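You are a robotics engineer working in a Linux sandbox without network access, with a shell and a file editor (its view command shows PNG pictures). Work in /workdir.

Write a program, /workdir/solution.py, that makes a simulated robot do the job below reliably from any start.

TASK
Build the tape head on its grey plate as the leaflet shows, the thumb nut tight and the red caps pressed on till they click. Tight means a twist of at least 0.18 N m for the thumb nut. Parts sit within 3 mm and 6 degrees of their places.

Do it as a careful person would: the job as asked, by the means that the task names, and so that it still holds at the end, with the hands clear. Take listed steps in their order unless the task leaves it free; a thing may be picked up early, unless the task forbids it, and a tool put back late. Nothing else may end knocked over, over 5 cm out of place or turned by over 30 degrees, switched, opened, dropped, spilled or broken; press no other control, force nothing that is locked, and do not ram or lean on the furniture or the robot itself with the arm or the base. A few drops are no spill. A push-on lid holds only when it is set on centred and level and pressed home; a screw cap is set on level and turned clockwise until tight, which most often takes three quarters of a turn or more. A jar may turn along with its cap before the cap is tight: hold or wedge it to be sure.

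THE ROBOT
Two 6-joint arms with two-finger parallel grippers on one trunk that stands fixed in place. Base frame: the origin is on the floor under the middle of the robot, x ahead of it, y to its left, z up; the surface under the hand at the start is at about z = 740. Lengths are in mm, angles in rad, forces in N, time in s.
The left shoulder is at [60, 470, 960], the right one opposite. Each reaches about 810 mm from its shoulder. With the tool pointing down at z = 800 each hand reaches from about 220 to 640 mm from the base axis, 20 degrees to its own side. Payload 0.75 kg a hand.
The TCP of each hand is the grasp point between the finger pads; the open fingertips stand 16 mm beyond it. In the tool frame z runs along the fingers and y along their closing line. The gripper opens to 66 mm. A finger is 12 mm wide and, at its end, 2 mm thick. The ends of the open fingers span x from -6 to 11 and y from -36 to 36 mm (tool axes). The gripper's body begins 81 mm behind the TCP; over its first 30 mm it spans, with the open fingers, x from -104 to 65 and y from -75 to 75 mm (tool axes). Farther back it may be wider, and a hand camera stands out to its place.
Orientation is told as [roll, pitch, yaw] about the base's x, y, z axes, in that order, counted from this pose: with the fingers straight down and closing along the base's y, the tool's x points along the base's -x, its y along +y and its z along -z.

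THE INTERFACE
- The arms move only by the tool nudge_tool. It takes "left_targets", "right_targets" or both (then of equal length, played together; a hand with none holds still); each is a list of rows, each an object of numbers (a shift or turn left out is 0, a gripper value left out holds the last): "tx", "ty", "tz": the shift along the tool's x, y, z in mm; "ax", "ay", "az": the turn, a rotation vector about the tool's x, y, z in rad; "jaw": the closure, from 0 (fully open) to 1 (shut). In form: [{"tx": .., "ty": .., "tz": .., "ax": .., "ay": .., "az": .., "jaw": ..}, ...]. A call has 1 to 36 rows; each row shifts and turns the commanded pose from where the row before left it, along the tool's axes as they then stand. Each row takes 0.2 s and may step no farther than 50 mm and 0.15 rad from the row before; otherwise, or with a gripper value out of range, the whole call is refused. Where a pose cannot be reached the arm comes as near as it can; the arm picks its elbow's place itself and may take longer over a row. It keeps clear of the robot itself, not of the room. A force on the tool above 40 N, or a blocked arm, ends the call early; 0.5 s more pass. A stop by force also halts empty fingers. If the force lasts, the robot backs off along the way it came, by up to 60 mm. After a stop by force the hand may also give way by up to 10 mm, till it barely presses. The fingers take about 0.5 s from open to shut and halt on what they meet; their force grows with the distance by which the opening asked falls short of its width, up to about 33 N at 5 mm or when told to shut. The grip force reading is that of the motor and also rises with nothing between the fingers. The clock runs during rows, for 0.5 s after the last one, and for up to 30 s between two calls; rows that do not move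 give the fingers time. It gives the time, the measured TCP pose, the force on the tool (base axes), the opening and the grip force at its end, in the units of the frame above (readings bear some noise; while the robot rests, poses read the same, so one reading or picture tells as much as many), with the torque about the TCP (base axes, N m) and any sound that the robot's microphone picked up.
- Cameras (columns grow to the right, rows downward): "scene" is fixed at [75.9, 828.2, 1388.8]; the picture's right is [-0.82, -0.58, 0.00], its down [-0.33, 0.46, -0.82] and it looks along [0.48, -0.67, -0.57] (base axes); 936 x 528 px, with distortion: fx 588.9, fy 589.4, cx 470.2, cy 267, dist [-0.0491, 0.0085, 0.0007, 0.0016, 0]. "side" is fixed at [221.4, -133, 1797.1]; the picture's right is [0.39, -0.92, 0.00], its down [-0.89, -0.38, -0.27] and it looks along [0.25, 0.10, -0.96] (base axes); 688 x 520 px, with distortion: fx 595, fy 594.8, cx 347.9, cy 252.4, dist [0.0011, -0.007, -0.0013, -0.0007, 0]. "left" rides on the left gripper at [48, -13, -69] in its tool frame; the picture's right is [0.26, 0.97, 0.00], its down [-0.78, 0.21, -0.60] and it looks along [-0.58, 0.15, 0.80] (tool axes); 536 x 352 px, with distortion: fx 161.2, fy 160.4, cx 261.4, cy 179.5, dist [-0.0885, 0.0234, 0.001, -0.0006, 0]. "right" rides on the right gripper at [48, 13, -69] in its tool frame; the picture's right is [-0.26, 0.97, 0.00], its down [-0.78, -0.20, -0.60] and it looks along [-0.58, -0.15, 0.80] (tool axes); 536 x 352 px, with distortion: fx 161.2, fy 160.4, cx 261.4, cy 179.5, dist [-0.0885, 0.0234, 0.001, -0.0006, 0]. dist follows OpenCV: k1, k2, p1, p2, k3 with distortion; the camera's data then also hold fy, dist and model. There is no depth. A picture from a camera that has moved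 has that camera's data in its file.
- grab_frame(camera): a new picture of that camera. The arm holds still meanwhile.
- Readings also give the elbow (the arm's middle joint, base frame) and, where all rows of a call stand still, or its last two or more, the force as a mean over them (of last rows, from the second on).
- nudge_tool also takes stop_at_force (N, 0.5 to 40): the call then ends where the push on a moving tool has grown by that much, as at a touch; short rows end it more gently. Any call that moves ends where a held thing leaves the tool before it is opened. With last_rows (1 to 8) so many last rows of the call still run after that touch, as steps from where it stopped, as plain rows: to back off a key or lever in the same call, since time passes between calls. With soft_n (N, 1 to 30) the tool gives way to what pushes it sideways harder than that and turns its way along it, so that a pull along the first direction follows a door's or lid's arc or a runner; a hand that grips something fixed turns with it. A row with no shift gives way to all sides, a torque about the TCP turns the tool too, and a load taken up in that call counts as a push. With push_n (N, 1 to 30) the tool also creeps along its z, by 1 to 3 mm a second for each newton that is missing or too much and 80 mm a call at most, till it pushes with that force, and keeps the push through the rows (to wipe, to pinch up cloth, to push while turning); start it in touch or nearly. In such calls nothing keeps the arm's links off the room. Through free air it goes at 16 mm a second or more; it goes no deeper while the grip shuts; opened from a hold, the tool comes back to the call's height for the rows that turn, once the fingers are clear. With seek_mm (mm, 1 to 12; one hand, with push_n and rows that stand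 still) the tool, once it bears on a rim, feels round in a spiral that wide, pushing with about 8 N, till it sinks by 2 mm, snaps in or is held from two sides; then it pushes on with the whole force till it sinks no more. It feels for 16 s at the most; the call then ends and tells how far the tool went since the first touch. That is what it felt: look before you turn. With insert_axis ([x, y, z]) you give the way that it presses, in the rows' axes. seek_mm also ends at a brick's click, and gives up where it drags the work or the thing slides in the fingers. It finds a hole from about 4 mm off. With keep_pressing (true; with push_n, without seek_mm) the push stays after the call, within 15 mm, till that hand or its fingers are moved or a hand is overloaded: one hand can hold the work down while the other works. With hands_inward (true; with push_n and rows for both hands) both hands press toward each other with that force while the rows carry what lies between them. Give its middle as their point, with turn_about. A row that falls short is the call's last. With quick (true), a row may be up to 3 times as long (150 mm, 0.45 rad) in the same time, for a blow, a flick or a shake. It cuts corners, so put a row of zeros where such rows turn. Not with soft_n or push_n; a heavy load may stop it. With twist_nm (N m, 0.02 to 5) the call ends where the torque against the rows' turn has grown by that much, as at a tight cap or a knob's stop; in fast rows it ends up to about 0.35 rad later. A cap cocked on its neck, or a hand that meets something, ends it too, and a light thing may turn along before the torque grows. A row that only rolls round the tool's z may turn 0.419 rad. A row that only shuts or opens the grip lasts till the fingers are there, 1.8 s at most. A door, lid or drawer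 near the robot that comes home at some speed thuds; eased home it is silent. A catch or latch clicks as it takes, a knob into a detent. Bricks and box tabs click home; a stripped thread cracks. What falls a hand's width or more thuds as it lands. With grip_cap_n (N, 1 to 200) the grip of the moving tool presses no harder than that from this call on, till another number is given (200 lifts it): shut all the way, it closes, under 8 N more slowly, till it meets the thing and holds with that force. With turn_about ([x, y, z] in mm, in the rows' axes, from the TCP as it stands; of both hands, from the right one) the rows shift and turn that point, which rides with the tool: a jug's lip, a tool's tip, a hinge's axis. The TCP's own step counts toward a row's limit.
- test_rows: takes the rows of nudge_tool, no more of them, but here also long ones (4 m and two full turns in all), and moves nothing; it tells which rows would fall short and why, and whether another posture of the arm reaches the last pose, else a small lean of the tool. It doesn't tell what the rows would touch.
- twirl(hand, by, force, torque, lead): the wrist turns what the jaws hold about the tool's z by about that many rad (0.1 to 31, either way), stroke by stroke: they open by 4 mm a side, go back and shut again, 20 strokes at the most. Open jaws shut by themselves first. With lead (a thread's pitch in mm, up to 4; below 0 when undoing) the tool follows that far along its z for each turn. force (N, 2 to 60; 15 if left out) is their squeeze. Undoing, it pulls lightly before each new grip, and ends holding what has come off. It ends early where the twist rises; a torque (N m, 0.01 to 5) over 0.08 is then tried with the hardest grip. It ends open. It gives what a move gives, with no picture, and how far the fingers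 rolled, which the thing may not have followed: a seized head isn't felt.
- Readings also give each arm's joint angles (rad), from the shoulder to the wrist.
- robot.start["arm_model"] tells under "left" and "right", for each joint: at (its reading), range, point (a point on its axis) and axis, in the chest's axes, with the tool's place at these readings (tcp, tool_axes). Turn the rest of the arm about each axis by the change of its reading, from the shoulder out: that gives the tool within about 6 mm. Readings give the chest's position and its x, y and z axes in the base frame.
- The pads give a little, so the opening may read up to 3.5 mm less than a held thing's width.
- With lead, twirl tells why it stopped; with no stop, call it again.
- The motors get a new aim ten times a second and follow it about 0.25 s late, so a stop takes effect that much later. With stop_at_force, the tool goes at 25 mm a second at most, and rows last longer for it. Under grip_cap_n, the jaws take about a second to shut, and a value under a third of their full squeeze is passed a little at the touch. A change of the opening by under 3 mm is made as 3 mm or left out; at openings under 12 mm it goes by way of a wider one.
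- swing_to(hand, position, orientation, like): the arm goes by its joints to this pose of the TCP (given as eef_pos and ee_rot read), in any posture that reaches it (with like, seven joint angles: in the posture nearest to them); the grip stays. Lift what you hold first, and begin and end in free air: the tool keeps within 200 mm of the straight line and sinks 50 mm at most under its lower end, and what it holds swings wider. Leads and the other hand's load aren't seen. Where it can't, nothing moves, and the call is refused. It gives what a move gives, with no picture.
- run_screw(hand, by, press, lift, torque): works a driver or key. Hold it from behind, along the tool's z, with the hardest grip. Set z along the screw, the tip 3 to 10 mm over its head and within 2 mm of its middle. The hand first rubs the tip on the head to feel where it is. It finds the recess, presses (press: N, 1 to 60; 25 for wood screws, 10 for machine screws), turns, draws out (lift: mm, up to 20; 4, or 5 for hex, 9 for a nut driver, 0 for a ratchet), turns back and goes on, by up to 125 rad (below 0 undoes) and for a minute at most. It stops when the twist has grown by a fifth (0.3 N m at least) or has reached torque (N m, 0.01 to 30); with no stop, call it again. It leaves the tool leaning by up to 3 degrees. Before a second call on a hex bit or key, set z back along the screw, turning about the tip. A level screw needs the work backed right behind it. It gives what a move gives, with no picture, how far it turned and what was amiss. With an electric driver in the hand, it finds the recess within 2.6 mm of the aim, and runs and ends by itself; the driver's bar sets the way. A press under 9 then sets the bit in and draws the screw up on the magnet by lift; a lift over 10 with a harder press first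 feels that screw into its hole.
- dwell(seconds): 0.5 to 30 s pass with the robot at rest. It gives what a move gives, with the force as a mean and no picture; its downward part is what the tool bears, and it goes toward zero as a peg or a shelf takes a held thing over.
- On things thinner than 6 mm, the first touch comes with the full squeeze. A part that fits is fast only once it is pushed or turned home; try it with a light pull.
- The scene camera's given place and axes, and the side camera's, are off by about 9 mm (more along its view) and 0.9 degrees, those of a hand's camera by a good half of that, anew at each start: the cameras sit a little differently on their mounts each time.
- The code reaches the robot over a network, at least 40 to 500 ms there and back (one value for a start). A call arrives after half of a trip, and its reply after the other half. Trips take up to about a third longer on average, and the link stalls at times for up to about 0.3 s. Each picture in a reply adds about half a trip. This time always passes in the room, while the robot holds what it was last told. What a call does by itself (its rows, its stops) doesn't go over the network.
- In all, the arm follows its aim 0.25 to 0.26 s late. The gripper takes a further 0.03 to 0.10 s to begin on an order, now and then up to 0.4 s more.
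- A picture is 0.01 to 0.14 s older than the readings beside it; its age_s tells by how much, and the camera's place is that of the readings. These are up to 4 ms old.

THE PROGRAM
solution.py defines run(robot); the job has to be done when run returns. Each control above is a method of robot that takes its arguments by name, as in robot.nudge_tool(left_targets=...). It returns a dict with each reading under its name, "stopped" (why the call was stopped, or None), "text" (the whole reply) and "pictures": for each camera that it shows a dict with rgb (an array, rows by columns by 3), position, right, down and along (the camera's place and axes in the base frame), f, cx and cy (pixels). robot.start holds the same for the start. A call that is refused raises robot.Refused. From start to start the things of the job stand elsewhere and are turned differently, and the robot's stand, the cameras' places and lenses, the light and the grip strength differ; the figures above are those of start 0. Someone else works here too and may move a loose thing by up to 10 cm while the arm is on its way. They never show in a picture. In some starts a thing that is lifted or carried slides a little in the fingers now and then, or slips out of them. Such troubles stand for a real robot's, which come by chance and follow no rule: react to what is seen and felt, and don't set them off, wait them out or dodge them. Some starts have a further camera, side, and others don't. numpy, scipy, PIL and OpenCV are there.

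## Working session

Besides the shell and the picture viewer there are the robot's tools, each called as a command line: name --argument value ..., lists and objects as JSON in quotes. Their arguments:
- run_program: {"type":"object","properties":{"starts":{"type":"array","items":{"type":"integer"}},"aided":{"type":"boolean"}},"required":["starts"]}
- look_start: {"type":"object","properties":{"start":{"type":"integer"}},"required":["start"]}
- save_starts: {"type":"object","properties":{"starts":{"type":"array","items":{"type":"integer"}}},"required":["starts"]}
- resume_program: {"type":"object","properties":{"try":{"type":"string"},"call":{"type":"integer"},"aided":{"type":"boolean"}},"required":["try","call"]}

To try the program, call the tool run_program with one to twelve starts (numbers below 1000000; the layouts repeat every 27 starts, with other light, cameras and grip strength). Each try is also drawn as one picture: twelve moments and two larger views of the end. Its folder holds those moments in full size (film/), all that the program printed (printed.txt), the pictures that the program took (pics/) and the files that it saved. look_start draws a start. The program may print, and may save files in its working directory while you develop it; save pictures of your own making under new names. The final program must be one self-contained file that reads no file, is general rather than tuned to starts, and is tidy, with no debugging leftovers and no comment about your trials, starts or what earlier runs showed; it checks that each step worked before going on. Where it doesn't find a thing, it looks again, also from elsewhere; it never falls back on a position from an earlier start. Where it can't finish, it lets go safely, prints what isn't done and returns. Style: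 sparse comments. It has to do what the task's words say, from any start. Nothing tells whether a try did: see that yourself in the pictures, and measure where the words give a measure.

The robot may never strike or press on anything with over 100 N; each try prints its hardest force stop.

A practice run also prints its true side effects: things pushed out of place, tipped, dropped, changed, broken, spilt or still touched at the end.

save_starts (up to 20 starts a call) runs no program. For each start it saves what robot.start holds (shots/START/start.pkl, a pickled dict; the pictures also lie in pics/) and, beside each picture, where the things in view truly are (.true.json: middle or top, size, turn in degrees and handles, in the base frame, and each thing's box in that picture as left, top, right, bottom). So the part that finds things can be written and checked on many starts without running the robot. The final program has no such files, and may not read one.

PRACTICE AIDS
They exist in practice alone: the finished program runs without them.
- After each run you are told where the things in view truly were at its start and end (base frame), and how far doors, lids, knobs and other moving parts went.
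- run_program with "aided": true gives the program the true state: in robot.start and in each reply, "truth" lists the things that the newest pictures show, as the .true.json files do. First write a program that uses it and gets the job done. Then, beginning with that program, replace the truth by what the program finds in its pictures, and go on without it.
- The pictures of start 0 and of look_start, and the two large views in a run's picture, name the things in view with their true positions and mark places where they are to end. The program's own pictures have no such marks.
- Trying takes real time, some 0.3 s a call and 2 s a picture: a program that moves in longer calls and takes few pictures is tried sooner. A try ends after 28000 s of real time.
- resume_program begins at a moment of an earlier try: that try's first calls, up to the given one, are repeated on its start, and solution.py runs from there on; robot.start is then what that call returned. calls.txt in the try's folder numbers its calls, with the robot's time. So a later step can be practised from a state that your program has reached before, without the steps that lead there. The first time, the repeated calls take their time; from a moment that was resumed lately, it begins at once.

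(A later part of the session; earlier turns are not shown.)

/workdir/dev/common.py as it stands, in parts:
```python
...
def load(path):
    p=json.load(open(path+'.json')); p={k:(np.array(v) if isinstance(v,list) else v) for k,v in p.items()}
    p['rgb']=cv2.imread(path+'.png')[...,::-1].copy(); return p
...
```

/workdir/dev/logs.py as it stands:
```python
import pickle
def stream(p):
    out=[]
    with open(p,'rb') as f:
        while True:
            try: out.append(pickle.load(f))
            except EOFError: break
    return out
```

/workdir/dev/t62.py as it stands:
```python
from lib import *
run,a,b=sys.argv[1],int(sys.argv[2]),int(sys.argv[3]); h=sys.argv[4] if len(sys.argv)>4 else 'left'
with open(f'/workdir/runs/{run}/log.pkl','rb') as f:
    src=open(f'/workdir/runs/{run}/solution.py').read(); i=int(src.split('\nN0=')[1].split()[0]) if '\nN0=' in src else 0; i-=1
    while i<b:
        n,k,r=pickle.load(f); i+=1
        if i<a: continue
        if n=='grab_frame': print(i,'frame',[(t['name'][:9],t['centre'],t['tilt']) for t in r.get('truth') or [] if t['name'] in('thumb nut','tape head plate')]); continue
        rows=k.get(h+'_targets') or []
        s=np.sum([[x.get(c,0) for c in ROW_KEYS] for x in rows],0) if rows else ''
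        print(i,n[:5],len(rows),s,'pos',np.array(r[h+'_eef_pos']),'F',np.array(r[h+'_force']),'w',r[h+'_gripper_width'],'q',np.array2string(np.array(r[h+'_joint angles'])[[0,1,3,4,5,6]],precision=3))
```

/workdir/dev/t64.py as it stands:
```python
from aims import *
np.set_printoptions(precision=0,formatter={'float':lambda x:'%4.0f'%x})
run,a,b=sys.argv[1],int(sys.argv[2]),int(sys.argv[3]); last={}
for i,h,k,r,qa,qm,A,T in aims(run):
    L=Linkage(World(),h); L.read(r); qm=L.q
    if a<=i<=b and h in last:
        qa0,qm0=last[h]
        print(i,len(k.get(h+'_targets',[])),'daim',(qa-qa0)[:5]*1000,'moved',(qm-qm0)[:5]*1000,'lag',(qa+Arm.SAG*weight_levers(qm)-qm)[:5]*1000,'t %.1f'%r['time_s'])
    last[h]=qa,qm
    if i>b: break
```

```bash
cd /workdir/dev && python3 t62.py 036_start200 318 331; python3 t62.py 036_start200 369 386; echo; python3 t64.py 036_start200 318 331;  python3 t64.py 036_start200 369 380; cat aims.py
```

```text
318 nudge 16 [-16.97 141.85 -73.93  -0.12   0.05  -0.54] pos [535.5 142.7 884.2] F [-14.   10.2  -1.6] w 28.9 q [ 0.628  0.794  0.929 -0.075  1.295  0.019]
319 frame [('thumb nut', [536.0, 142.0, 871.0], 0), ('tape head', [535.0, 78.0, 789.0], 0)]
320 nudge 6 [ 4.4  -7.03 15.54  0.01  0.01  0.  ] pos [532.4 139.6 871. ] F [1.  0.2 2.2] w 28.9 q [ 0.635  0.805  0.955 -0.077  1.262  0.031]
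321 nudge 3 [-3.66  1.75  1.52  0.   -0.01  0.  ] pos [532.4 138.1 864.8] F [-12.7   7.6   1. ] w 28.9 q [ 0.635  0.82   0.948 -0.073  1.258  0.021]
322 nudge 2 [ -3.68   3.1  -16.41  -0.01  -0.03  -0.01] pos [534.  139.1 864.8] F [ 3.5 -3.1 -4.7] w 28.9 q [ 0.635  0.819  0.948 -0.079  1.255  0.028]
323 frame [('thumb nut', [534.0, 138.0, 852.0], 0), ('tape head', [535.0, 78.0, 789.0], 0)]
324 nudge 2 [ 1.94 -1.1   8.69  0.01  0.01  0.  ] pos [535.2 137.8 863.5] F [ 6.9 -6.2 -1.5] w 28.9 q [ 0.634  0.819  0.956 -0.073  1.237  0.026]
325 nudge 2 [ 3.41 -0.76  5.43 -0.    0.02  0.  ] pos [534.7 139.2 861.8] F [ 9.1 -6.7 -1. ] w 28.9 q [ 0.634  0.817  0.963 -0.077  1.234  0.026]
326 nudge 2 [-0.24 -0.94  4.49  0.    0.01 -0.  ] pos [534.2 139.2 862.6] F [-13.5   9.9  -0.8] w 28.9 q [ 0.634  0.819  0.958 -0.077  1.243  0.026]
327 nudge 2 [-4.01  0.49 -8.94  0.   -0.02 -0.  ] pos [536.  137.5 865.4] F [ 0.3 -0.3 -0.9] w 28.9 q [ 0.634  0.82   0.946 -0.073  1.246  0.026]
328 nudge 2 [-1.45  0.57 -7.26 -0.   -0.01  0.  ] pos [536.9 136.9 865.6] F [ 8.2 -5.2 -1.8] w 28.9 q [ 0.634  0.82   0.948 -0.073  1.237  0.021]
329 nudge 5 [ -6.81   2.41 -30.39  -0.    -0.01  -0.01] pos [536.1 137.4 892. ] F [ 1.2 -1.1 -6.3] w 28.9 q [ 0.634  0.796  0.904 -0.072  1.307  0.019]
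330 frame [('thumb nut', [536.0, 136.0, 879.0], 1), ('tape head', [535.0, 78.0, 789.0], 0)]
331 nudge 21 [125.02  77.46 109.74  -0.03   0.05  -0.13] pos [500.7 257.8 780. ] F [-8.1  3.8  3.8] w 28.9 q [ 0.471  0.646  1.593 -0.077  0.777  0.026]
369 nudge 13 [-5.27 -3.45  2.29 -0.13 -0.   -0.99] pos [534.6 137.8 877.1] F [ 17.4 -12.   -0.7] w 50.3 q [ 0.634  0.813  0.918 -0.07   1.29   0.019]
370 nudge 1 [0 0 0 0 0 0] pos [534.5 137.9 877.6] F [12.5 -9.2 -1. ] w 46.3 q [ 0.635  0.812  0.92  -0.073  1.29   0.023]
371 nudge 6 [ 0.    0.    0.    0.    0.   -2.28] pos [533.8 138.1 876.8] F [ 7.6 -5.1 -2.8] w 46.3 q [ 0.635  0.808  0.929 -0.07   1.281  2.293]
372 frame [('thumb nut', [535.0, 138.0, 842.0], 0), ('tape head', [535.0, 78.0, 789.0], 0)]
373 nudge 9 [-3.42  1.57 40.98 -0.13 -0.11 -0.01] pos [536.8 139.  849.7] F [-16.1  10.7  -0.5] w 46.3 q [ 0.628  0.995  0.658 -0.063  1.503  2.3  ]
374 nudge 2 [ 0.86  2.74  3.84 -0.01 -0.01  0.01] pos [536.2 139.5 846.4] F [-15.7  12.   -1.4] w 46.3 q [ 0.628  1.019  0.62  -0.063  1.536  2.293]
375 nudge 2 [  2.89  -5.04 -20.32   0.04   0.03  -0.  ] pos [538.4 138.1 850.6] F [ 18.6 -12.8  -0.9] w 46.3 q [ 0.63   1.005  0.635 -0.072  1.513  2.292]
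376 nudge 2 [-4.81  5.46 21.54 -0.04 -0.03 -0.  ] pos [534.4 139.9 846.9] F [-8.2  6.   0.9] w 46.3 q [ 0.63   1.004  0.651 -0.066  1.518  2.295]
377 nudge 2 [-1.67  2.22  4.02 -0.01 -0.01  0.  ] pos [532.7 141.  844.2] F [-0.1  0.   2.1] w 46.3 q [ 0.63   1.007  0.653 -0.066  1.524  2.295]
378 nudge 3 [-0.5   0.46 -0.02 -0.   -0.    0.  ] pos [530.7 142.5 842. ] F [-17.5  11.7  -1.5] w 46.3 q [ 0.63   1.019  0.637 -0.066  1.546  2.295]
379 nudge 8 [ -5.85   2.05 -59.32   0.02   0.02  -0.01] pos [518.8 144.6 858.2] F [-17.5  11.1 -28.4] w 46.7 q [ 0.639  1.014  0.595 -0.061  1.651  2.295]
380 frame [('thumb nut', [526.0, 134.0, 852.0], 3), ('tape head', [529.0, 78.0, 796.0], 3)]
381 nudge 25 [-9.6  -2.78  6.77  0.13 -0.1   2.29] pos [518.  149.3 848.1] F [-7.6  4.2 -2.7] w 46.7 q [ 0.634  1.002  0.654 -0.065  1.611  1.988]
382 swing 0  pos [518.8 149.9 847.3] F [10.1 -6.9  0.5] w 46.3 q [ 0.632  1.     0.66  -0.065  1.606  1.988]
383 nudge 7 [ -2.65   3.17 -55.38   0.02   0.01  -0.  ] pos [513.  154.  847.6] F [ 7.7 -5.7 -0.2] w 46.3 q [ 0.634  1.018  0.63  -0.066  1.663  1.984]
384 swing 0  pos [513.2 153.8 846.4] F [-6.6  5.  -2.1] w 46.3 q [ 0.634  1.018  0.632 -0.066  1.658  1.984]
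385 nudge 7 [ -5.08   4.66 -55.79   0.03   0.02  -0.  ] pos [513.1 153.5 889.8] F [ 8.  -5.5 -5.1] w 46.3 q [ 0.632  0.991  0.539 -0.063  1.765  1.974]
386 frame [('thumb nut', [514.0, 143.0, 842.0], 0), ('tape head', [521.0, 84.0, 789.0], 0)]

318 16 daim [ 213   37 -374   62  353] moved [ 215   -5 -361   63  353] lag [  -1   22  -29   -1    9] t 508.0
320 6 daim [  -8   14   29   -6  -29] moved [  -8   10   26    2  -33] lag [  -1   26  -26   -9   13] t 510.2
321 3 daim [   4    9  -13   -1   -8] moved [  -0   15   -7   -4   -4] lag [   3   20  -32   -5    9] t 511.4
322 2 daim [   2  -36   14    6  -10] moved [   1   -0    0    6   -3] lag [   4  -16  -18   -5    2] t 512.4
324 2 daim [   1   11    8   -6  -12] moved [   1   -1    8   -6  -18] lag [   3   -4  -17   -6    8] t 513.7
325 2 daim [  -2   10    0    4    8] moved [   0   -1    7    4   -3] lag [   1    7  -25   -6   19] t 514.7
326 2 daim [  -0   15  -13   -3    6] moved [  -0    1   -5   -0    9] lag [   2   20  -32   -9   16] t 515.7
327 2 daim [   1  -17    2   -2   -9] moved [   0    1  -12   -4    3] lag [   2    2  -19   -8    4] t 516.7
328 2 daim [  -1  -16    7    2   -4] moved [   0   -1    2    0   -9] lag [   1  -14  -13   -5    9] t 517.7
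329 5 daim [   1  -22  -62   -1   73] moved [  -0  -24  -44   -2   70] lag [   2  -12  -31   -5   12] t 519.3
331 21 daim [ 162 -120  698    6 -534] moved [ 163 -149  689    5 -530] lag [   1   15  -24   -4    8] t 524.7
369 13 daim [ -51  -63  130  128 -136] moved [ -49  -60  108  126 -127] lag [  -2  -11  -12   -2    5] t 571.3
370 1 daim [   0    0    0    0    0] moved [  -1   -1    2    3   -0] lag [  -1   -9  -14   -6    5] t 572.1
371 6 daim [   0    0    0   -0    0] moved [   0   -4   10   -3   -8] lag [  -1   -6  -23   -3   13] t 573.9
373 9 daim [   9  233 -317   -8  250] moved [   6  187 -271   -7  222] lag [   1   42  -69   -4   42] t 576.6
374 2 daim [  -6   12  -10    6   12] moved [   0   25  -38    0   33] lag [  -4   29  -41    2   21] t 577.6
375 2 daim [  -1  -37    5    3  -18] moved [  -2  -14   15    8  -23] lag [  -3    6  -51   -4   25] t 578.6
376 2 daim [   5   40   -5   -6   19] moved [   0   -1   16   -5    5] lag [   1   47  -72   -5   39] t 579.6
377 2 daim [  -0    7    0    1   10] moved [  -0    3    2   -0    6] lag [   1   51  -74   -3   44] t 580.6
378 3 daim [   0    0   -0    0    3] moved [  -0   12  -16    0   22] lag [   1   39  -58   -3   25] t 581.8
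379 8 daim [  -1  -71  -60   -1  105] moved [  -8   -5  -42   -5  105] lag [   8  -28  -76    1   25] t 584.0
from lib import *
def told(r,h):
    t=shift(*r[h+'_eef_pos'])@shift(z=-BENCH); t[:3,:3]=Rotation.from_euler('xyz',r[h+'_ee_rot']).as_matrix()@DOWN[:3,:3]; return t
def aims(run):
    L=stream(f'/workdir/runs/{run}/log.pkl'); A={h:told(L[0][2],h) for h in('left','right')}
    for i,(n,k,r) in enumerate(L):
        if n=='swing_to':
            h=k['hand']; A[h]=told({h+'_eef_pos':k['position'],h+'_ee_rot':k['orientation']},h)
        elif n=='nudge_tool':
            h='left' if 'left_targets' in k else 'right'
            for row in k[h+'_targets']: A[h]=A[h]@change(np.array([row.get(x,0) for x in ROW_KEYS])*(1,1,1,1e3,1e3,1e3))
            if r['stopped']: A[h]=told(r,h)
        else: continue
        sh=inv(shift(60,470*(1 if h=='left' else -1),220))
        yield i,h,k,r,backward(sh@A[h]),backward(sh@told(r,h)),A[h],told(r,h)
if __name__=='__main__':
    a,b=int(sys.argv[2]),int(sys.argv[3])
    for i,h,k,r,qa,qm,A,T in aims(sys.argv[1]):
        if a<=i<=b: print(i,h[0],len(k.get(h+'_targets',[])),'at',T[:3,3].round(1),'aim-at',(A[:3,3]-T[:3,3]).round(0),'dq',((qa-qm+Arm.SAG*weight_levers(qm))*1000).round(0),'F',r[h+'_force'],'q',qm.round(2) if i in(a,b) else '', 'SHORT' if 'out of reach' in r['text'] else '')
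```

```bash
cd /workdir && cat runs/037*/steps.txt | head -200
```

```text
mid [ 271  139  329]
tx+ aim [   0   -2    2   -1] q [   0   -1    3   -2] miss*10 [ -18  113   35]
tx+ aim [   0   -4    5   -1] q [   0   -1    3   -2] miss*10 [ -24  111   34]
tx+ aim [  -0   -5    7   -2] q [   0   -5    6   -2] miss*10 [ -19  106   34]
tx+ aim [  -0   -7    9   -2] q [   1   -5    8   -2] miss*10 [ -22  109   35]
tx+ aim [  -0   -9   11   -3] q [   1   -7   11   -5] miss*10 [ -26  113   33]
tx+ aim [  -0  -11   14   -3] q [   1   -8   12   -6] miss*10 [ -26  111   33]
tx+ aim [  -0  -12   16   -4] q [   1  -12   15   -6] miss*10 [ -22  105   32]
tx+ aim [  -0  -14   18   -4] q [   1  -12   17   -6] miss*10 [ -24  112   34]
tx+ aim [  -0  -16   20   -5] q [   1  -17   20   -6] miss*10 [ -18  101   32]
tx+ aim [  -0  -17   23   -5] q [   1  -17   22   -6] miss*10 [ -20  104   33]
tx+ aim [  -0  -19   25   -6] q [   0  -22   24   -6] miss*10 [ -15   91   30]
tx+ aim [  -0  -21   27   -6] q [   1  -22   27   -7] miss*10 [ -16  100   33]
tx+ aim [  -0  -23   29   -7] q [   1  -24   29   -7] miss*10 [ -16  102   34]
tx+ aim [  -0  -24   32   -7] q [   1  -26   33   -9] miss*10 [ -15  105   33]
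tx- aim [  -0  -23   29   -7] q [   1  -26   33   -9] miss*10 [ -10  104   33]
tx- aim [  -0  -21   27   -6] q [   1  -26   33   -9] miss*10 [  -5  104   33]
tx- aim [  -0  -19   25   -6] q [   1  -26   33   -9] miss*10 [  -1  103   32]
tx- aim [  -0  -17   23   -5] q [   1  -26   33   -9] miss*10 [   4  102   32]
tx- aim [  -0  -16   20   -5] q [   2  -26   31   -9] miss*10 [   6   99   31]
tx- aim [  -0  -14   18   -4] q [   2  -26   28   -8] miss*10 [   5   87   28]
tx- aim [  -0  -12   16   -4] q [   2  -26   26   -9] miss*10 [   6   80   25]
tx- aim [  -0  -11   14   -3] q [   3  -26   24   -9] miss*10 [   8   78   24]
tx- aim [  -0   -9   11   -3] q [   3  -26   24   -9] miss*10 [  13   77   24]
tx- aim [  -0   -7    9   -2] q [   3  -26   21   -8] miss*10 [  12   67   21]
tx- aim [  -0   -5    7   -2] q [   3  -26   21   -8] miss*10 [  17   67   21]
tx- aim [   0   -4    5   -1] q [   3  -26   18   -9] miss*10 [  16   59   18]
tx- aim [   0   -2    2   -1] q [   3  -26   17   -7] miss*10 [  23   57   19]
tx- aim [   0    0    0    0] q [   3  -24   15   -7] miss*10 [  22   58   18]
tx- aim [   0    2   -2    1] q [   3  -22   12   -7] miss*10 [  20   56   17]
tx- aim [   0    4   -5    1] q [   3  -22   12   -7] miss*10 [  25   55   17]
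tx- aim [   0    5   -7    2] q [   3  -19   10   -7] miss*10 [  23   65   19]
tx- aim [   0    7   -9    2] q [   3  -17    8   -7] miss*10 [  20   64   18]
tx- aim [   0    9  -12    3] q [   3  -17    7   -7] miss*10 [  24   63   18]
tx- aim [   0   11  -14    3] q [   3  -14    3   -7] miss*10 [  20   64   17]
tx- aim [   0   12  -16    4] q [   3  -10   -0   -7] miss*10 [  14   68   17]
tx- aim [   0   14  -19    4] q [   3   -9   -2   -7] miss*10 [  16   66   16]
tx- aim [   0   16  -21    5] q [   3   -8   -2   -7] miss*10 [  20   69   17]
tx- aim [   0   18  -23    6] q [   3   -8   -5   -5] miss*10 [  21   59   15]
rest aim [   0   18  -23    6] q [   3   -8   -6   -4] miss*10 [  23   58   16]
rest aim [   0   18  -23    6] q [   3   -7   -7   -4] miss*10 [  20   62   17]
rest aim [   0   18  -23    6] q [   3   -7   -7   -4] miss*10 [  19   61   17]
tz+ aim [   0   17  -21    3] q [   4   -7   -7   -4] miss*10 [  19   53   17]
tz+ aim [   0   17  -18    1] q [   4   -6   -8   -4] miss*10 [  17   49   17]
tz+ aim [   0   17  -16   -2] q [   4   -5   -8   -4] miss*10 [  16   43   17]
tz+ aim [   0   17  -13   -4] q [   4   -5   -7   -9] miss*10 [   7   38   13]
tz+ aim [   0   17  -10   -6] q [   4   -5   -7   -9] miss*10 [   7   32   13]
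tz+ aim [   0   17   -8   -9] q [   5   -5   -6  -13] miss*10 [   1   28   10]
tz+ aim [   0   16   -5  -11] q [   5   -5   -6  -14] miss*10 [  -1   22   10]
tz+ aim [   0   16   -3  -14] q [   5   -4   -6  -14] miss*10 [  -1   17   10]
tz+ aim [   0   16   -0  -16] q [   5   -5   -2  -16] miss*10 [   3   22   12]
tz+ aim [   0   16    2  -18] q [   5   -5    3  -20] miss*10 [   4   30   13]
tz+ aim [   0   16    5  -21] q [   5   -5    5  -21] miss*10 [   5   28   14]
tz+ aim [   0   16    7  -23] q [   5   -5    5  -23] miss*10 [   3   22   13]
tz+ aim [   0   16   10  -25] q [   5   -5    8  -27] miss*10 [  -1   22   11]
tz+ aim [   0   16   12  -28] q [   5   -4    8  -28] miss*10 [  -3   16   10]
tz+ aim [   0   16   15  -30] q [   5   -4   16  -34] miss*10 [  -0   33   12]
tz+ aim [   0   15   17  -32] q [   5   -3   17  -34] miss*10 [   0   33   14]
tz+ aim [   0   15   20  -35] q [   5   -3   19  -35] miss*10 [   2   33   15]
tz+ aim [   0   15   22  -37] q [   5   -3   22  -39] miss*10 [   2   37   15]
tz+ aim [   0   15   24  -40] q [   5   -3   24  -41] miss*10 [   1   34   15]
tz+ aim [   0   15   27  -42] q [   7   -3   27  -44] miss*10 [   1   38   15]
tz- aim [   0   15   24  -40] q [   7   -3   27  -44] miss*10 [   1   45   15]
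tz- aim [   0   15   22  -37] q [   7   -3   27  -44] miss*10 [   1   53   15]
tz- aim [   0   15   20  -35] q [   7   -3   27  -44] miss*10 [   1   60   15]
tz- aim [   0   15   17  -32] q [   7   -3   27  -42] miss*10 [   5   67   17]
tz- aim [   0   16   15  -30] q [   7   -3   27  -39] miss*10 [  11   73   20]
tz- aim [   0   16   12  -28] q [   7   -3   27  -39] miss*10 [  11   80   20]
tz- aim [   0   16   10  -25] q [   7   -3   27  -35] miss*10 [  18   85   23]
tz- aim [   0   16    7  -23] q [   7   -3   26  -32] miss*10 [  22   88   25]
tz- aim [   0   16    5  -21] q [   7   -3   22  -30] miss*10 [  20   86   24]
tz- aim [   0   16    2  -18] q [   7   -3   17  -26] miss*10 [  17   78   23]
tz- aim [   0   16   -0  -16] q [   7   -3   17  -25] miss*10 [  19   83   23]
tz- aim [   0   16   -3  -14] q [   7   -3   16  -24] miss*10 [  17   88   23]
tz- aim [   0   16   -5  -11] q [   6   -3   13  -23] miss*10 [  15   87   22]
tz- aim [   0   17   -8   -9] q [   6   -3   13  -21] miss*10 [  19   93   24]
tz- aim [   0   17  -10   -6] q [   6   -3   12  -21] miss*10 [  17   98   23]
tz- aim [   0   17  -13   -4] q [   7   -3    9  -17] miss*10 [  17   95   23]
tz- aim [   0   17  -16   -2] q [   7   -3    7  -14] miss*10 [  21   94   24]
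tz- aim [   0   17  -18    1] q [   6   -3    3  -11] miss*10 [  21   91   24]
tz- aim [   0   17  -21    3] q [   7   -3   -4   -7] miss*10 [  15   77   20]
tz- aim [   0   18  -23    6] q [   7   -3   -6   -6] miss*10 [  14   81   20]
tz- aim [   0   18  -26    8] q [   7   -3   -6   -6] miss*10 [  14   87   20]
tz- aim [   0   18  -28   10] q [   7   -3  -16    3] miss*10 [  14   64   19]
tz- aim [   0   18  -31   13] q [   7   -3  -16    3] miss*10 [  13   70   19]
tz- aim [   0   18  -34   15] q [   7   -3  -18    7] miss*10 [  17   72   21]
tz- aim [   0   19  -36   18] q [   7   -3  -18    7] miss*10 [  17   79   21]
tz- aim [   0   19  -39   20] q [   7   -3  -21   10] miss*10 [  19   78   22]
tz- aim [   0   19  -42   22] q [   7   -3  -23   12] miss*10 [  19   77   21]
tz- aim [   0   19  -44   25] q [   7   -2  -30   15] miss*10 [  12   66   18]
tz- aim [   0   20  -47   27] q [   7   -2  -32   19] miss*10 [  15   69   20]
tz- aim [   0   20  -50   30] q [   7   -2  -32   19] miss*10 [  15   75   20]
rest aim [   0   20  -50   30] q [   7   -2  -32   19] miss*10 [  15   74   19]
rest aim [   0   20  -50   30] q [   7   -2  -34   19] miss*10 [  12   71   18]
rest aim [   0   20  -50   30] q [   7   -2  -34   19] miss*10 [  12   70   18]
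far [ 255   36  365]
tx+ aim [   0   -3    5   -2] q [  -0    0   -1    2] miss*10 [  -5   64   17]
tx+ aim [   0   -6   11   -5] q [  -0    0   -1    2] miss*10 [ -10   64   17]
tx+ aim [   0  -10   16   -7] q [  -0   -1    7   -5] miss*10 [ -17   81   17]
tx+ aim [   0  -13   22   -9] q [   0   -1    9   -5] miss*10 [ -21   86   19]
tx+ aim [   0  -16   27  -11] q [   0   -1    9   -5] miss*10 [ -26   86   19]
tx+ aim [   0  -19   32  -13] q [   0   -1    9   -5] miss*10 [ -31   86   19]
tx+ aim [   0  -22   37  -15] q [   0   -2   11   -5] miss*10 [ -34   89   20]
tx+ aim [   0  -25   42  -17] q [   0   -2   20   -7] miss*10 [ -34  113   27]
tx+ aim [   0  -28   47  -19] q [  -0   -2   23   -7] miss*10 [ -35  120   30]
tx+ aim [   0  -31   52  -21] q [  -0   -5   41  -15] miss*10 [ -32  156   37]
tx+ aim [   0  -34   57  -23] q [   0   -9   46  -16] miss*10 [ -30  154   38]
tx+ aim [   0  -37   62  -25] q [   0  -12   50  -17] miss*10 [ -29  149   37]
tx+ aim [   0  -40   67  -27] q [   0  -12   53  -19] miss*10 [ -34  157   38]
tx+ aim [   0  -43   72  -29] q [   0  -16   58  -21] miss*10 [ -34  155   38]
tx- aim [   0  -40   67  -27] q [   0  -17   62  -24] miss*10 [ -30  159   37]
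tx- aim [   0  -37   62  -25] q [   0  -17   62  -24] miss*10 [ -24  158   37]
tx- aim [   0  -34   57  -23] q [   0  -17   61  -24] miss*10 [ -19  157   36]
tx- aim [   0  -31   52  -21] q [  -0  -16   51  -19] miss*10 [ -18  133   32]
tx- aim [   0  -28   47  -19] q [   0  -17   51  -19] miss*10 [ -11  128   31]
tx- aim [   0  -25   42  -17] q [  -0  -17   49  -19] miss*10 [  -7  123   29]
tx- aim [   0  -22   37  -15] q [   0  -16   44  -16] miss*10 [  -3  111   28]
tx- aim [   0  -19   32  -13] q [  -0  -16   34  -12] miss*10 [  -2   85   22]
tx- aim [   0  -16   27  -11] q [   0  -14   27  -12] miss*10 [  -5   74   17]
tx- aim [   0  -13   22   -9] q [  -0  -10   18   -8] miss*10 [  -6   70   16]
tx- aim [   0  -10   16   -7] q [  -0   -9   16   -7] miss*10 [  -3   70   17]
tx- aim [   0   -6   11   -5] q [  -0   -1   -1    2] miss*10 [  -7   57   16]
tx- aim [   0   -3    5   -2] q [  -0    0   -3    2] miss*10 [  -5   58   15]
tx- aim [   0    0    0    0] q [  -0   -1   -1    2] miss*10 [   3   57   16]
tx- aim [   0    3   -6    2] q [  -0    2   -3    2] miss*10 [   3   66   17]
tx- aim [   0    7  -11    5] q [  -0    4   -4    2] miss*10 [   4   73   18]
tx- aim [   0   10  -17    7] q [  -0    7  -10    4] miss*10 [   1   73   17]
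tx- aim [   0   13  -23    9] q [  -0   14  -21    9] miss*10 [  -3   75   18]
tx- aim [   0   16  -28   12] q [  -0   15  -22    9] miss*10 [   1   75   18]
tx- aim [   0   20  -34   14] q [  -1   20  -33   13] miss*10 [  -3   69   16]
tx- aim [   0   23  -40   17] q [  -0   30  -54   25] miss*10 [  -7   59   17]
tx- aim [   0   27  -46   19] q [  -1   33  -57   25] miss*10 [  -9   68   18]
tx- aim [   0   30  -52   22] q [  -1   33  -57   25] miss*10 [  -4   68   18]
tx- aim [   0   34  -59   25] q [  -0   40  -69   30] miss*10 [ -10   66   17]
rest aim [   0   34  -59   25] q [  -0   41  -71   30] miss*10 [ -12   64   16]
rest aim [   0   34  -59   25] q [  -0   40  -71   30] miss*10 [ -12   64   16]
rest aim [   0   34  -59   25] q [  -0   40  -71   30] miss*10 [ -12   64   16]
tz+ aim [   0   32  -52   21] q [  -1   40  -69   30] miss*10 [ -11   59   17]
tz+ aim [   0   30  -46   17] q [  -1   40  -64   26] miss*10 [ -13   68   18]
tz+ aim [   0   28  -41   13] q [  -1   39  -52   19] miss*10 [ -14   88   22]
tz+ aim [   0   26  -35    9] q [  -1   39  -49   16] miss*10 [ -17   89   22]
tz+ aim [   0   24  -29    5] q [  -0   39  -47   14] miss*10 [ -20   88   22]
tz+ aim [   0   22  -23    1] q [  -1   37  -26    2] miss*10 [ -21  129   29]
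tz+ aim [  -0   20  -18   -3] q [  -1   37  -25    0] miss*10 [ -24  124   28]
tz+ aim [  -0   19  -12   -7] q [  -1   36  -19   -5] miss*10 [ -27  134   29]
tz+ aim [  -0   17   -7  -10] q [  -1   36  -19   -5] miss*10 [ -26  127   29]
tz+ aim [  -0   15   -1  -14] q [  -1   36  -17   -6] miss*10 [ -26  121   29]
tz+ aim [  -0   14    4  -18] q [  -1   36  -12  -10] miss*10 [ -29  129   30]
tz+ aim [  -0   12   10  -21] q [  -1   35  -10  -10] miss*10 [ -27  123   31]
tz+ aim [  -0   10   15  -25] q [  -1   35   -7  -14] miss*10 [ -30  124   30]
tz+ aim [  -0    9   20  -29] q [  -1   34    7  -21] miss*10 [ -28  153   36]
tz+ aim [  -0    7   25  -32] q [  -1   34    7  -22] miss*10 [ -30  145   35]
tz+ aim [  -0    6   30  -36] q [  -1   32   20  -31] miss*10 [ -32  165   37]
tz+ aim [  -0    4   35  -39] q [  -1   31   27  -36] miss*10 [ -33  176   39]
tz+ aim [  -0    3   40  -43] q [  -1   31   27  -36] miss*10 [ -34  167   38]
tz+ aim [  -0    1   45  -46] q [  -1   30   31  -40] miss*10 [ -35  165   37]
tz+ aim [  -0   -0   50  -50] q [  -1   23   44  -45] miss*10 [ -22  163   38]
tz- aim [  -0    1   45  -46] q [  -1   23   44  -45] miss*10 [ -22  168   38]
tz- aim [  -0    3   40  -43] q [  -1   22   44  -45] miss*10 [ -22  175   38]
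tz- aim [  -0    4   35  -39] q [  -1   22   44  -45] miss*10 [ -22  180   38]
tz- aim [  -0    6   30  -36] q [  -1   22   41  -40] miss*10 [ -16  179   39]
tz- aim [  -0    7   25  -32] q [  -1   22   39  -38] miss*10 [ -14  178   39]
tz- aim [  -0    9   20  -29] q [  -1   22   32  -35] miss*10 [ -16  165   35]
tz- aim [  -0   10   15  -25] q [  -1   23   14  -24] miss*10 [ -15  126   29]
tz- aim [  -0   12   10  -21] q [  -1   23   13  -21] miss*10 [  -9  129   31]
tz- aim [  -0   14    4  -18] q [  -1   22   13  -21] miss*10 [  -9  134   30]
tz- aim [  -0   15   -1  -14] q [  -1   23   -3  -13] miss*10 [  -9   99   24]
tz- aim [  -0   17   -7  -10] q [  -1   24  -10  -10] miss*10 [ -12   93   21]
tz- aim [  -0   19  -12   -7] q [  -1   24  -10   -7] miss*10 [  -7   99   23]
tz- aim [  -0   20  -18   -3] q [  -1   24  -10   -7] miss*10 [  -7  105   23]
tz- aim [   0   22  -23    1] q [  -1   25  -17   -1] miss*10 [  -2   96   23]
tz- aim [   0   24  -29    5] q [  -1   24  -17   -1] miss*10 [  -3  101   22]
tz- aim [   0   26  -35    9] q [  -1   27  -38   11] miss*10 [  -1   63   16]
tz- aim [   0   28  -41   13] q [  -1   28  -40   13] miss*10 [  -1   68   17]
tz- aim [   0   30  -46   17] q [  -1   28  -40   13] miss*10 [  -2   75   17]
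tz- aim [   0   32  -52   21] q [  -1   30  -49   20] miss*10 [   1   66   17]
tz- aim [   0   34  -59   25] q [  -1   33  -59   26] miss*10 [   0   62   16]
tz- aim [   0   36  -65   29] q [  -1   33  -59   26] miss*10 [   0   68   16]
tz- aim [   0   38  -71   33] q [  -1   37  -71   33] miss*10 [  -0   60   15]
tz- aim [   0   40  -78   37] q [  -1   43  -85   42] miss*10 [  -3   58   16]
tz- aim [   0   43  -84   41] q [  -1   43  -85   42] miss*10 [  -4   66   16]
tz- aim [   0   45  -91   46] q [  -1   43  -85   42] miss*10 [  -4   73   16]
tz- aim [   0   47  -97   50] q [  -1   49  -99   53] miss*10 [  -3   69   18]
tz- aim [   0   50 -104   55] q [  -1   49 -101   53] miss*10 [  -4   74   18]
tz- aim [   0   52 -111   59] q [  -1   49  -99   51] miss*10 [  -5   83   17]
tz- aim [   0   55 -119   64] q [  -1   49 -101   53] miss*10 [  -4   87   18]
tz- aim [   0   58 -126   68] q [  -1   51 -111   61] miss*10 [   2   75   17]
rest aim [   0   58 -126   68] q [  -1   53 -115   63] miss*10 [  -1   72   17]
rest aim [   0   58 -126   68] q [  -1   53 -115   63] miss*10 [  -1   72   17]
rest aim [   0   58 -126   68] q [  -1   53 -115   63] miss*10 [  -0   71   16]
```

```bash
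cd /workdir/dev && cat lib.py | head -30; cat > t65.py <<'E'
from lib import *
run,a,b=sys.argv[1],int(sys.argv[2]),int(sys.argv[3])
with open(f'/workdir/runs/{run}/log.pkl','rb') as f:
    i=-1
    while i<b:
        n,k,r=pickle.load(f); i+=1
        if i<a or n=='grab_frame': continue
        print(i,n,[l for l in r['text'].split('\n') if not l.startswith(('left_','right_','chest'))], r['left_moment'], r['left_elbow'])
E
python3 t65.py 036_start200 369 380
```

```text
import glob,sys,os
os.environ.setdefault('OPENBLAS_NUM_THREADS','1')
exec(compile(''.join(open(f).read() for f in sorted(glob.glob('/workdir/src/[a-y]_*.py'))+['/workdir/dev/harness.py']),'src','exec'))
import common as C
from logs import stream

class Refused(Exception): pass
class Dummy: Refused=Refused
def job(run,n): return load_job(f'/workdir/runs/{run}/job{n}.pkl',Dummy())[0]

KINDS={k.name:k for k in (*PARTS,PLATE,LEAFLET,WALL)}
class Fixed(Linkage):
    def camera_at(s,state): return s.cam0@change(state[s.free])
    def pose_at(s,state,q=None): return s.camera_at(state)@inv(s.cam0)@s.tool0
def poses(run):
    P={}
    with open(f'/workdir/runs/{run}/poses.pkl','rb') as f:
        try:
            while True: p=pickle.load(f); P[p['n']]=p
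        except EOFError: pass
    return P
def scenes(run,ns=None,skip=()):
    """yields n, world, arm, view, truth (in the world's frame) for logged looks"""
    P=poses(run); reply=None; off=np.array([0,0,-740.]); n0=None
    with open(f'/workdir/runs/{run}/log.pkl','rb') as f:
        src=open(f'/workdir/runs/{run}/solution.py').read(); i=int(src.split('\nN0=')[1].split()[0]) if '\nN0=' in src else 0; i-=1
        while True:
            try: n,k,r=pickle.load(f)
            except EOFError: return
            i+=1
369 nudge_tool ['time_s: 571.3', "left joints allow a turn about the tool's z of: [2.967, -2.967]"] [0.11, 0.28, 0.03] [269.0, 317.1, 1123.2]
370 nudge_tool ['time_s: 572.1', "left joints allow a turn about the tool's z of: [2.967, -2.967]"] [-0.04, 0.14, 0.01] [268.0, 317.1, 1123.2]
371 nudge_tool ['time_s: 573.9', "left joints allow a turn about the tool's z of: [5.236, -0.698]"] [0.01, -0.12, -0.03] [268.1, 317.0, 1123.9]
373 nudge_tool ['time_s: 576.6', "left joints allow a turn about the tool's z of: [5.236, -0.698]"] [-0.09, -0.29, 0.0] [290.1, 303.0, 1073.0]
374 nudge_tool ['time_s: 577.6', "left joints allow a turn about the tool's z of: [5.236, -0.698]"] [-0.11, -0.21, -0.01] [291.9, 301.2, 1066.0]
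375 nudge_tool ['time_s: 578.6', "left joints allow a turn about the tool's z of: [5.236, -0.698]"] [0.07, 0.26, 0.01] [290.1, 302.1, 1070.8]
376 nudge_tool ['time_s: 579.6', "left joints allow a turn about the tool's z of: [5.236, -0.698]"] [-0.06, -0.25, -0.05] [290.1, 302.1, 1070.8]
377 nudge_tool ['time_s: 580.6', "left joints allow a turn about the tool's z of: [5.236, -0.698]"] [-0.07, 0.01, -0.05] [289.9, 301.9, 1070.1]
378 nudge_tool ['time_s: 581.8', "left joints allow a turn about the tool's z of: [5.236, -0.698]"] [-0.17, -0.19, -0.02] [292.0, 301.1, 1067.1]
379 nudge_tool ['time_s: 584.0', "left joints allow a turn about the tool's z of: [5.236, -0.698]"] [0.14, 0.38, 0.02] [289.8, 299.0, 1068.0]
```

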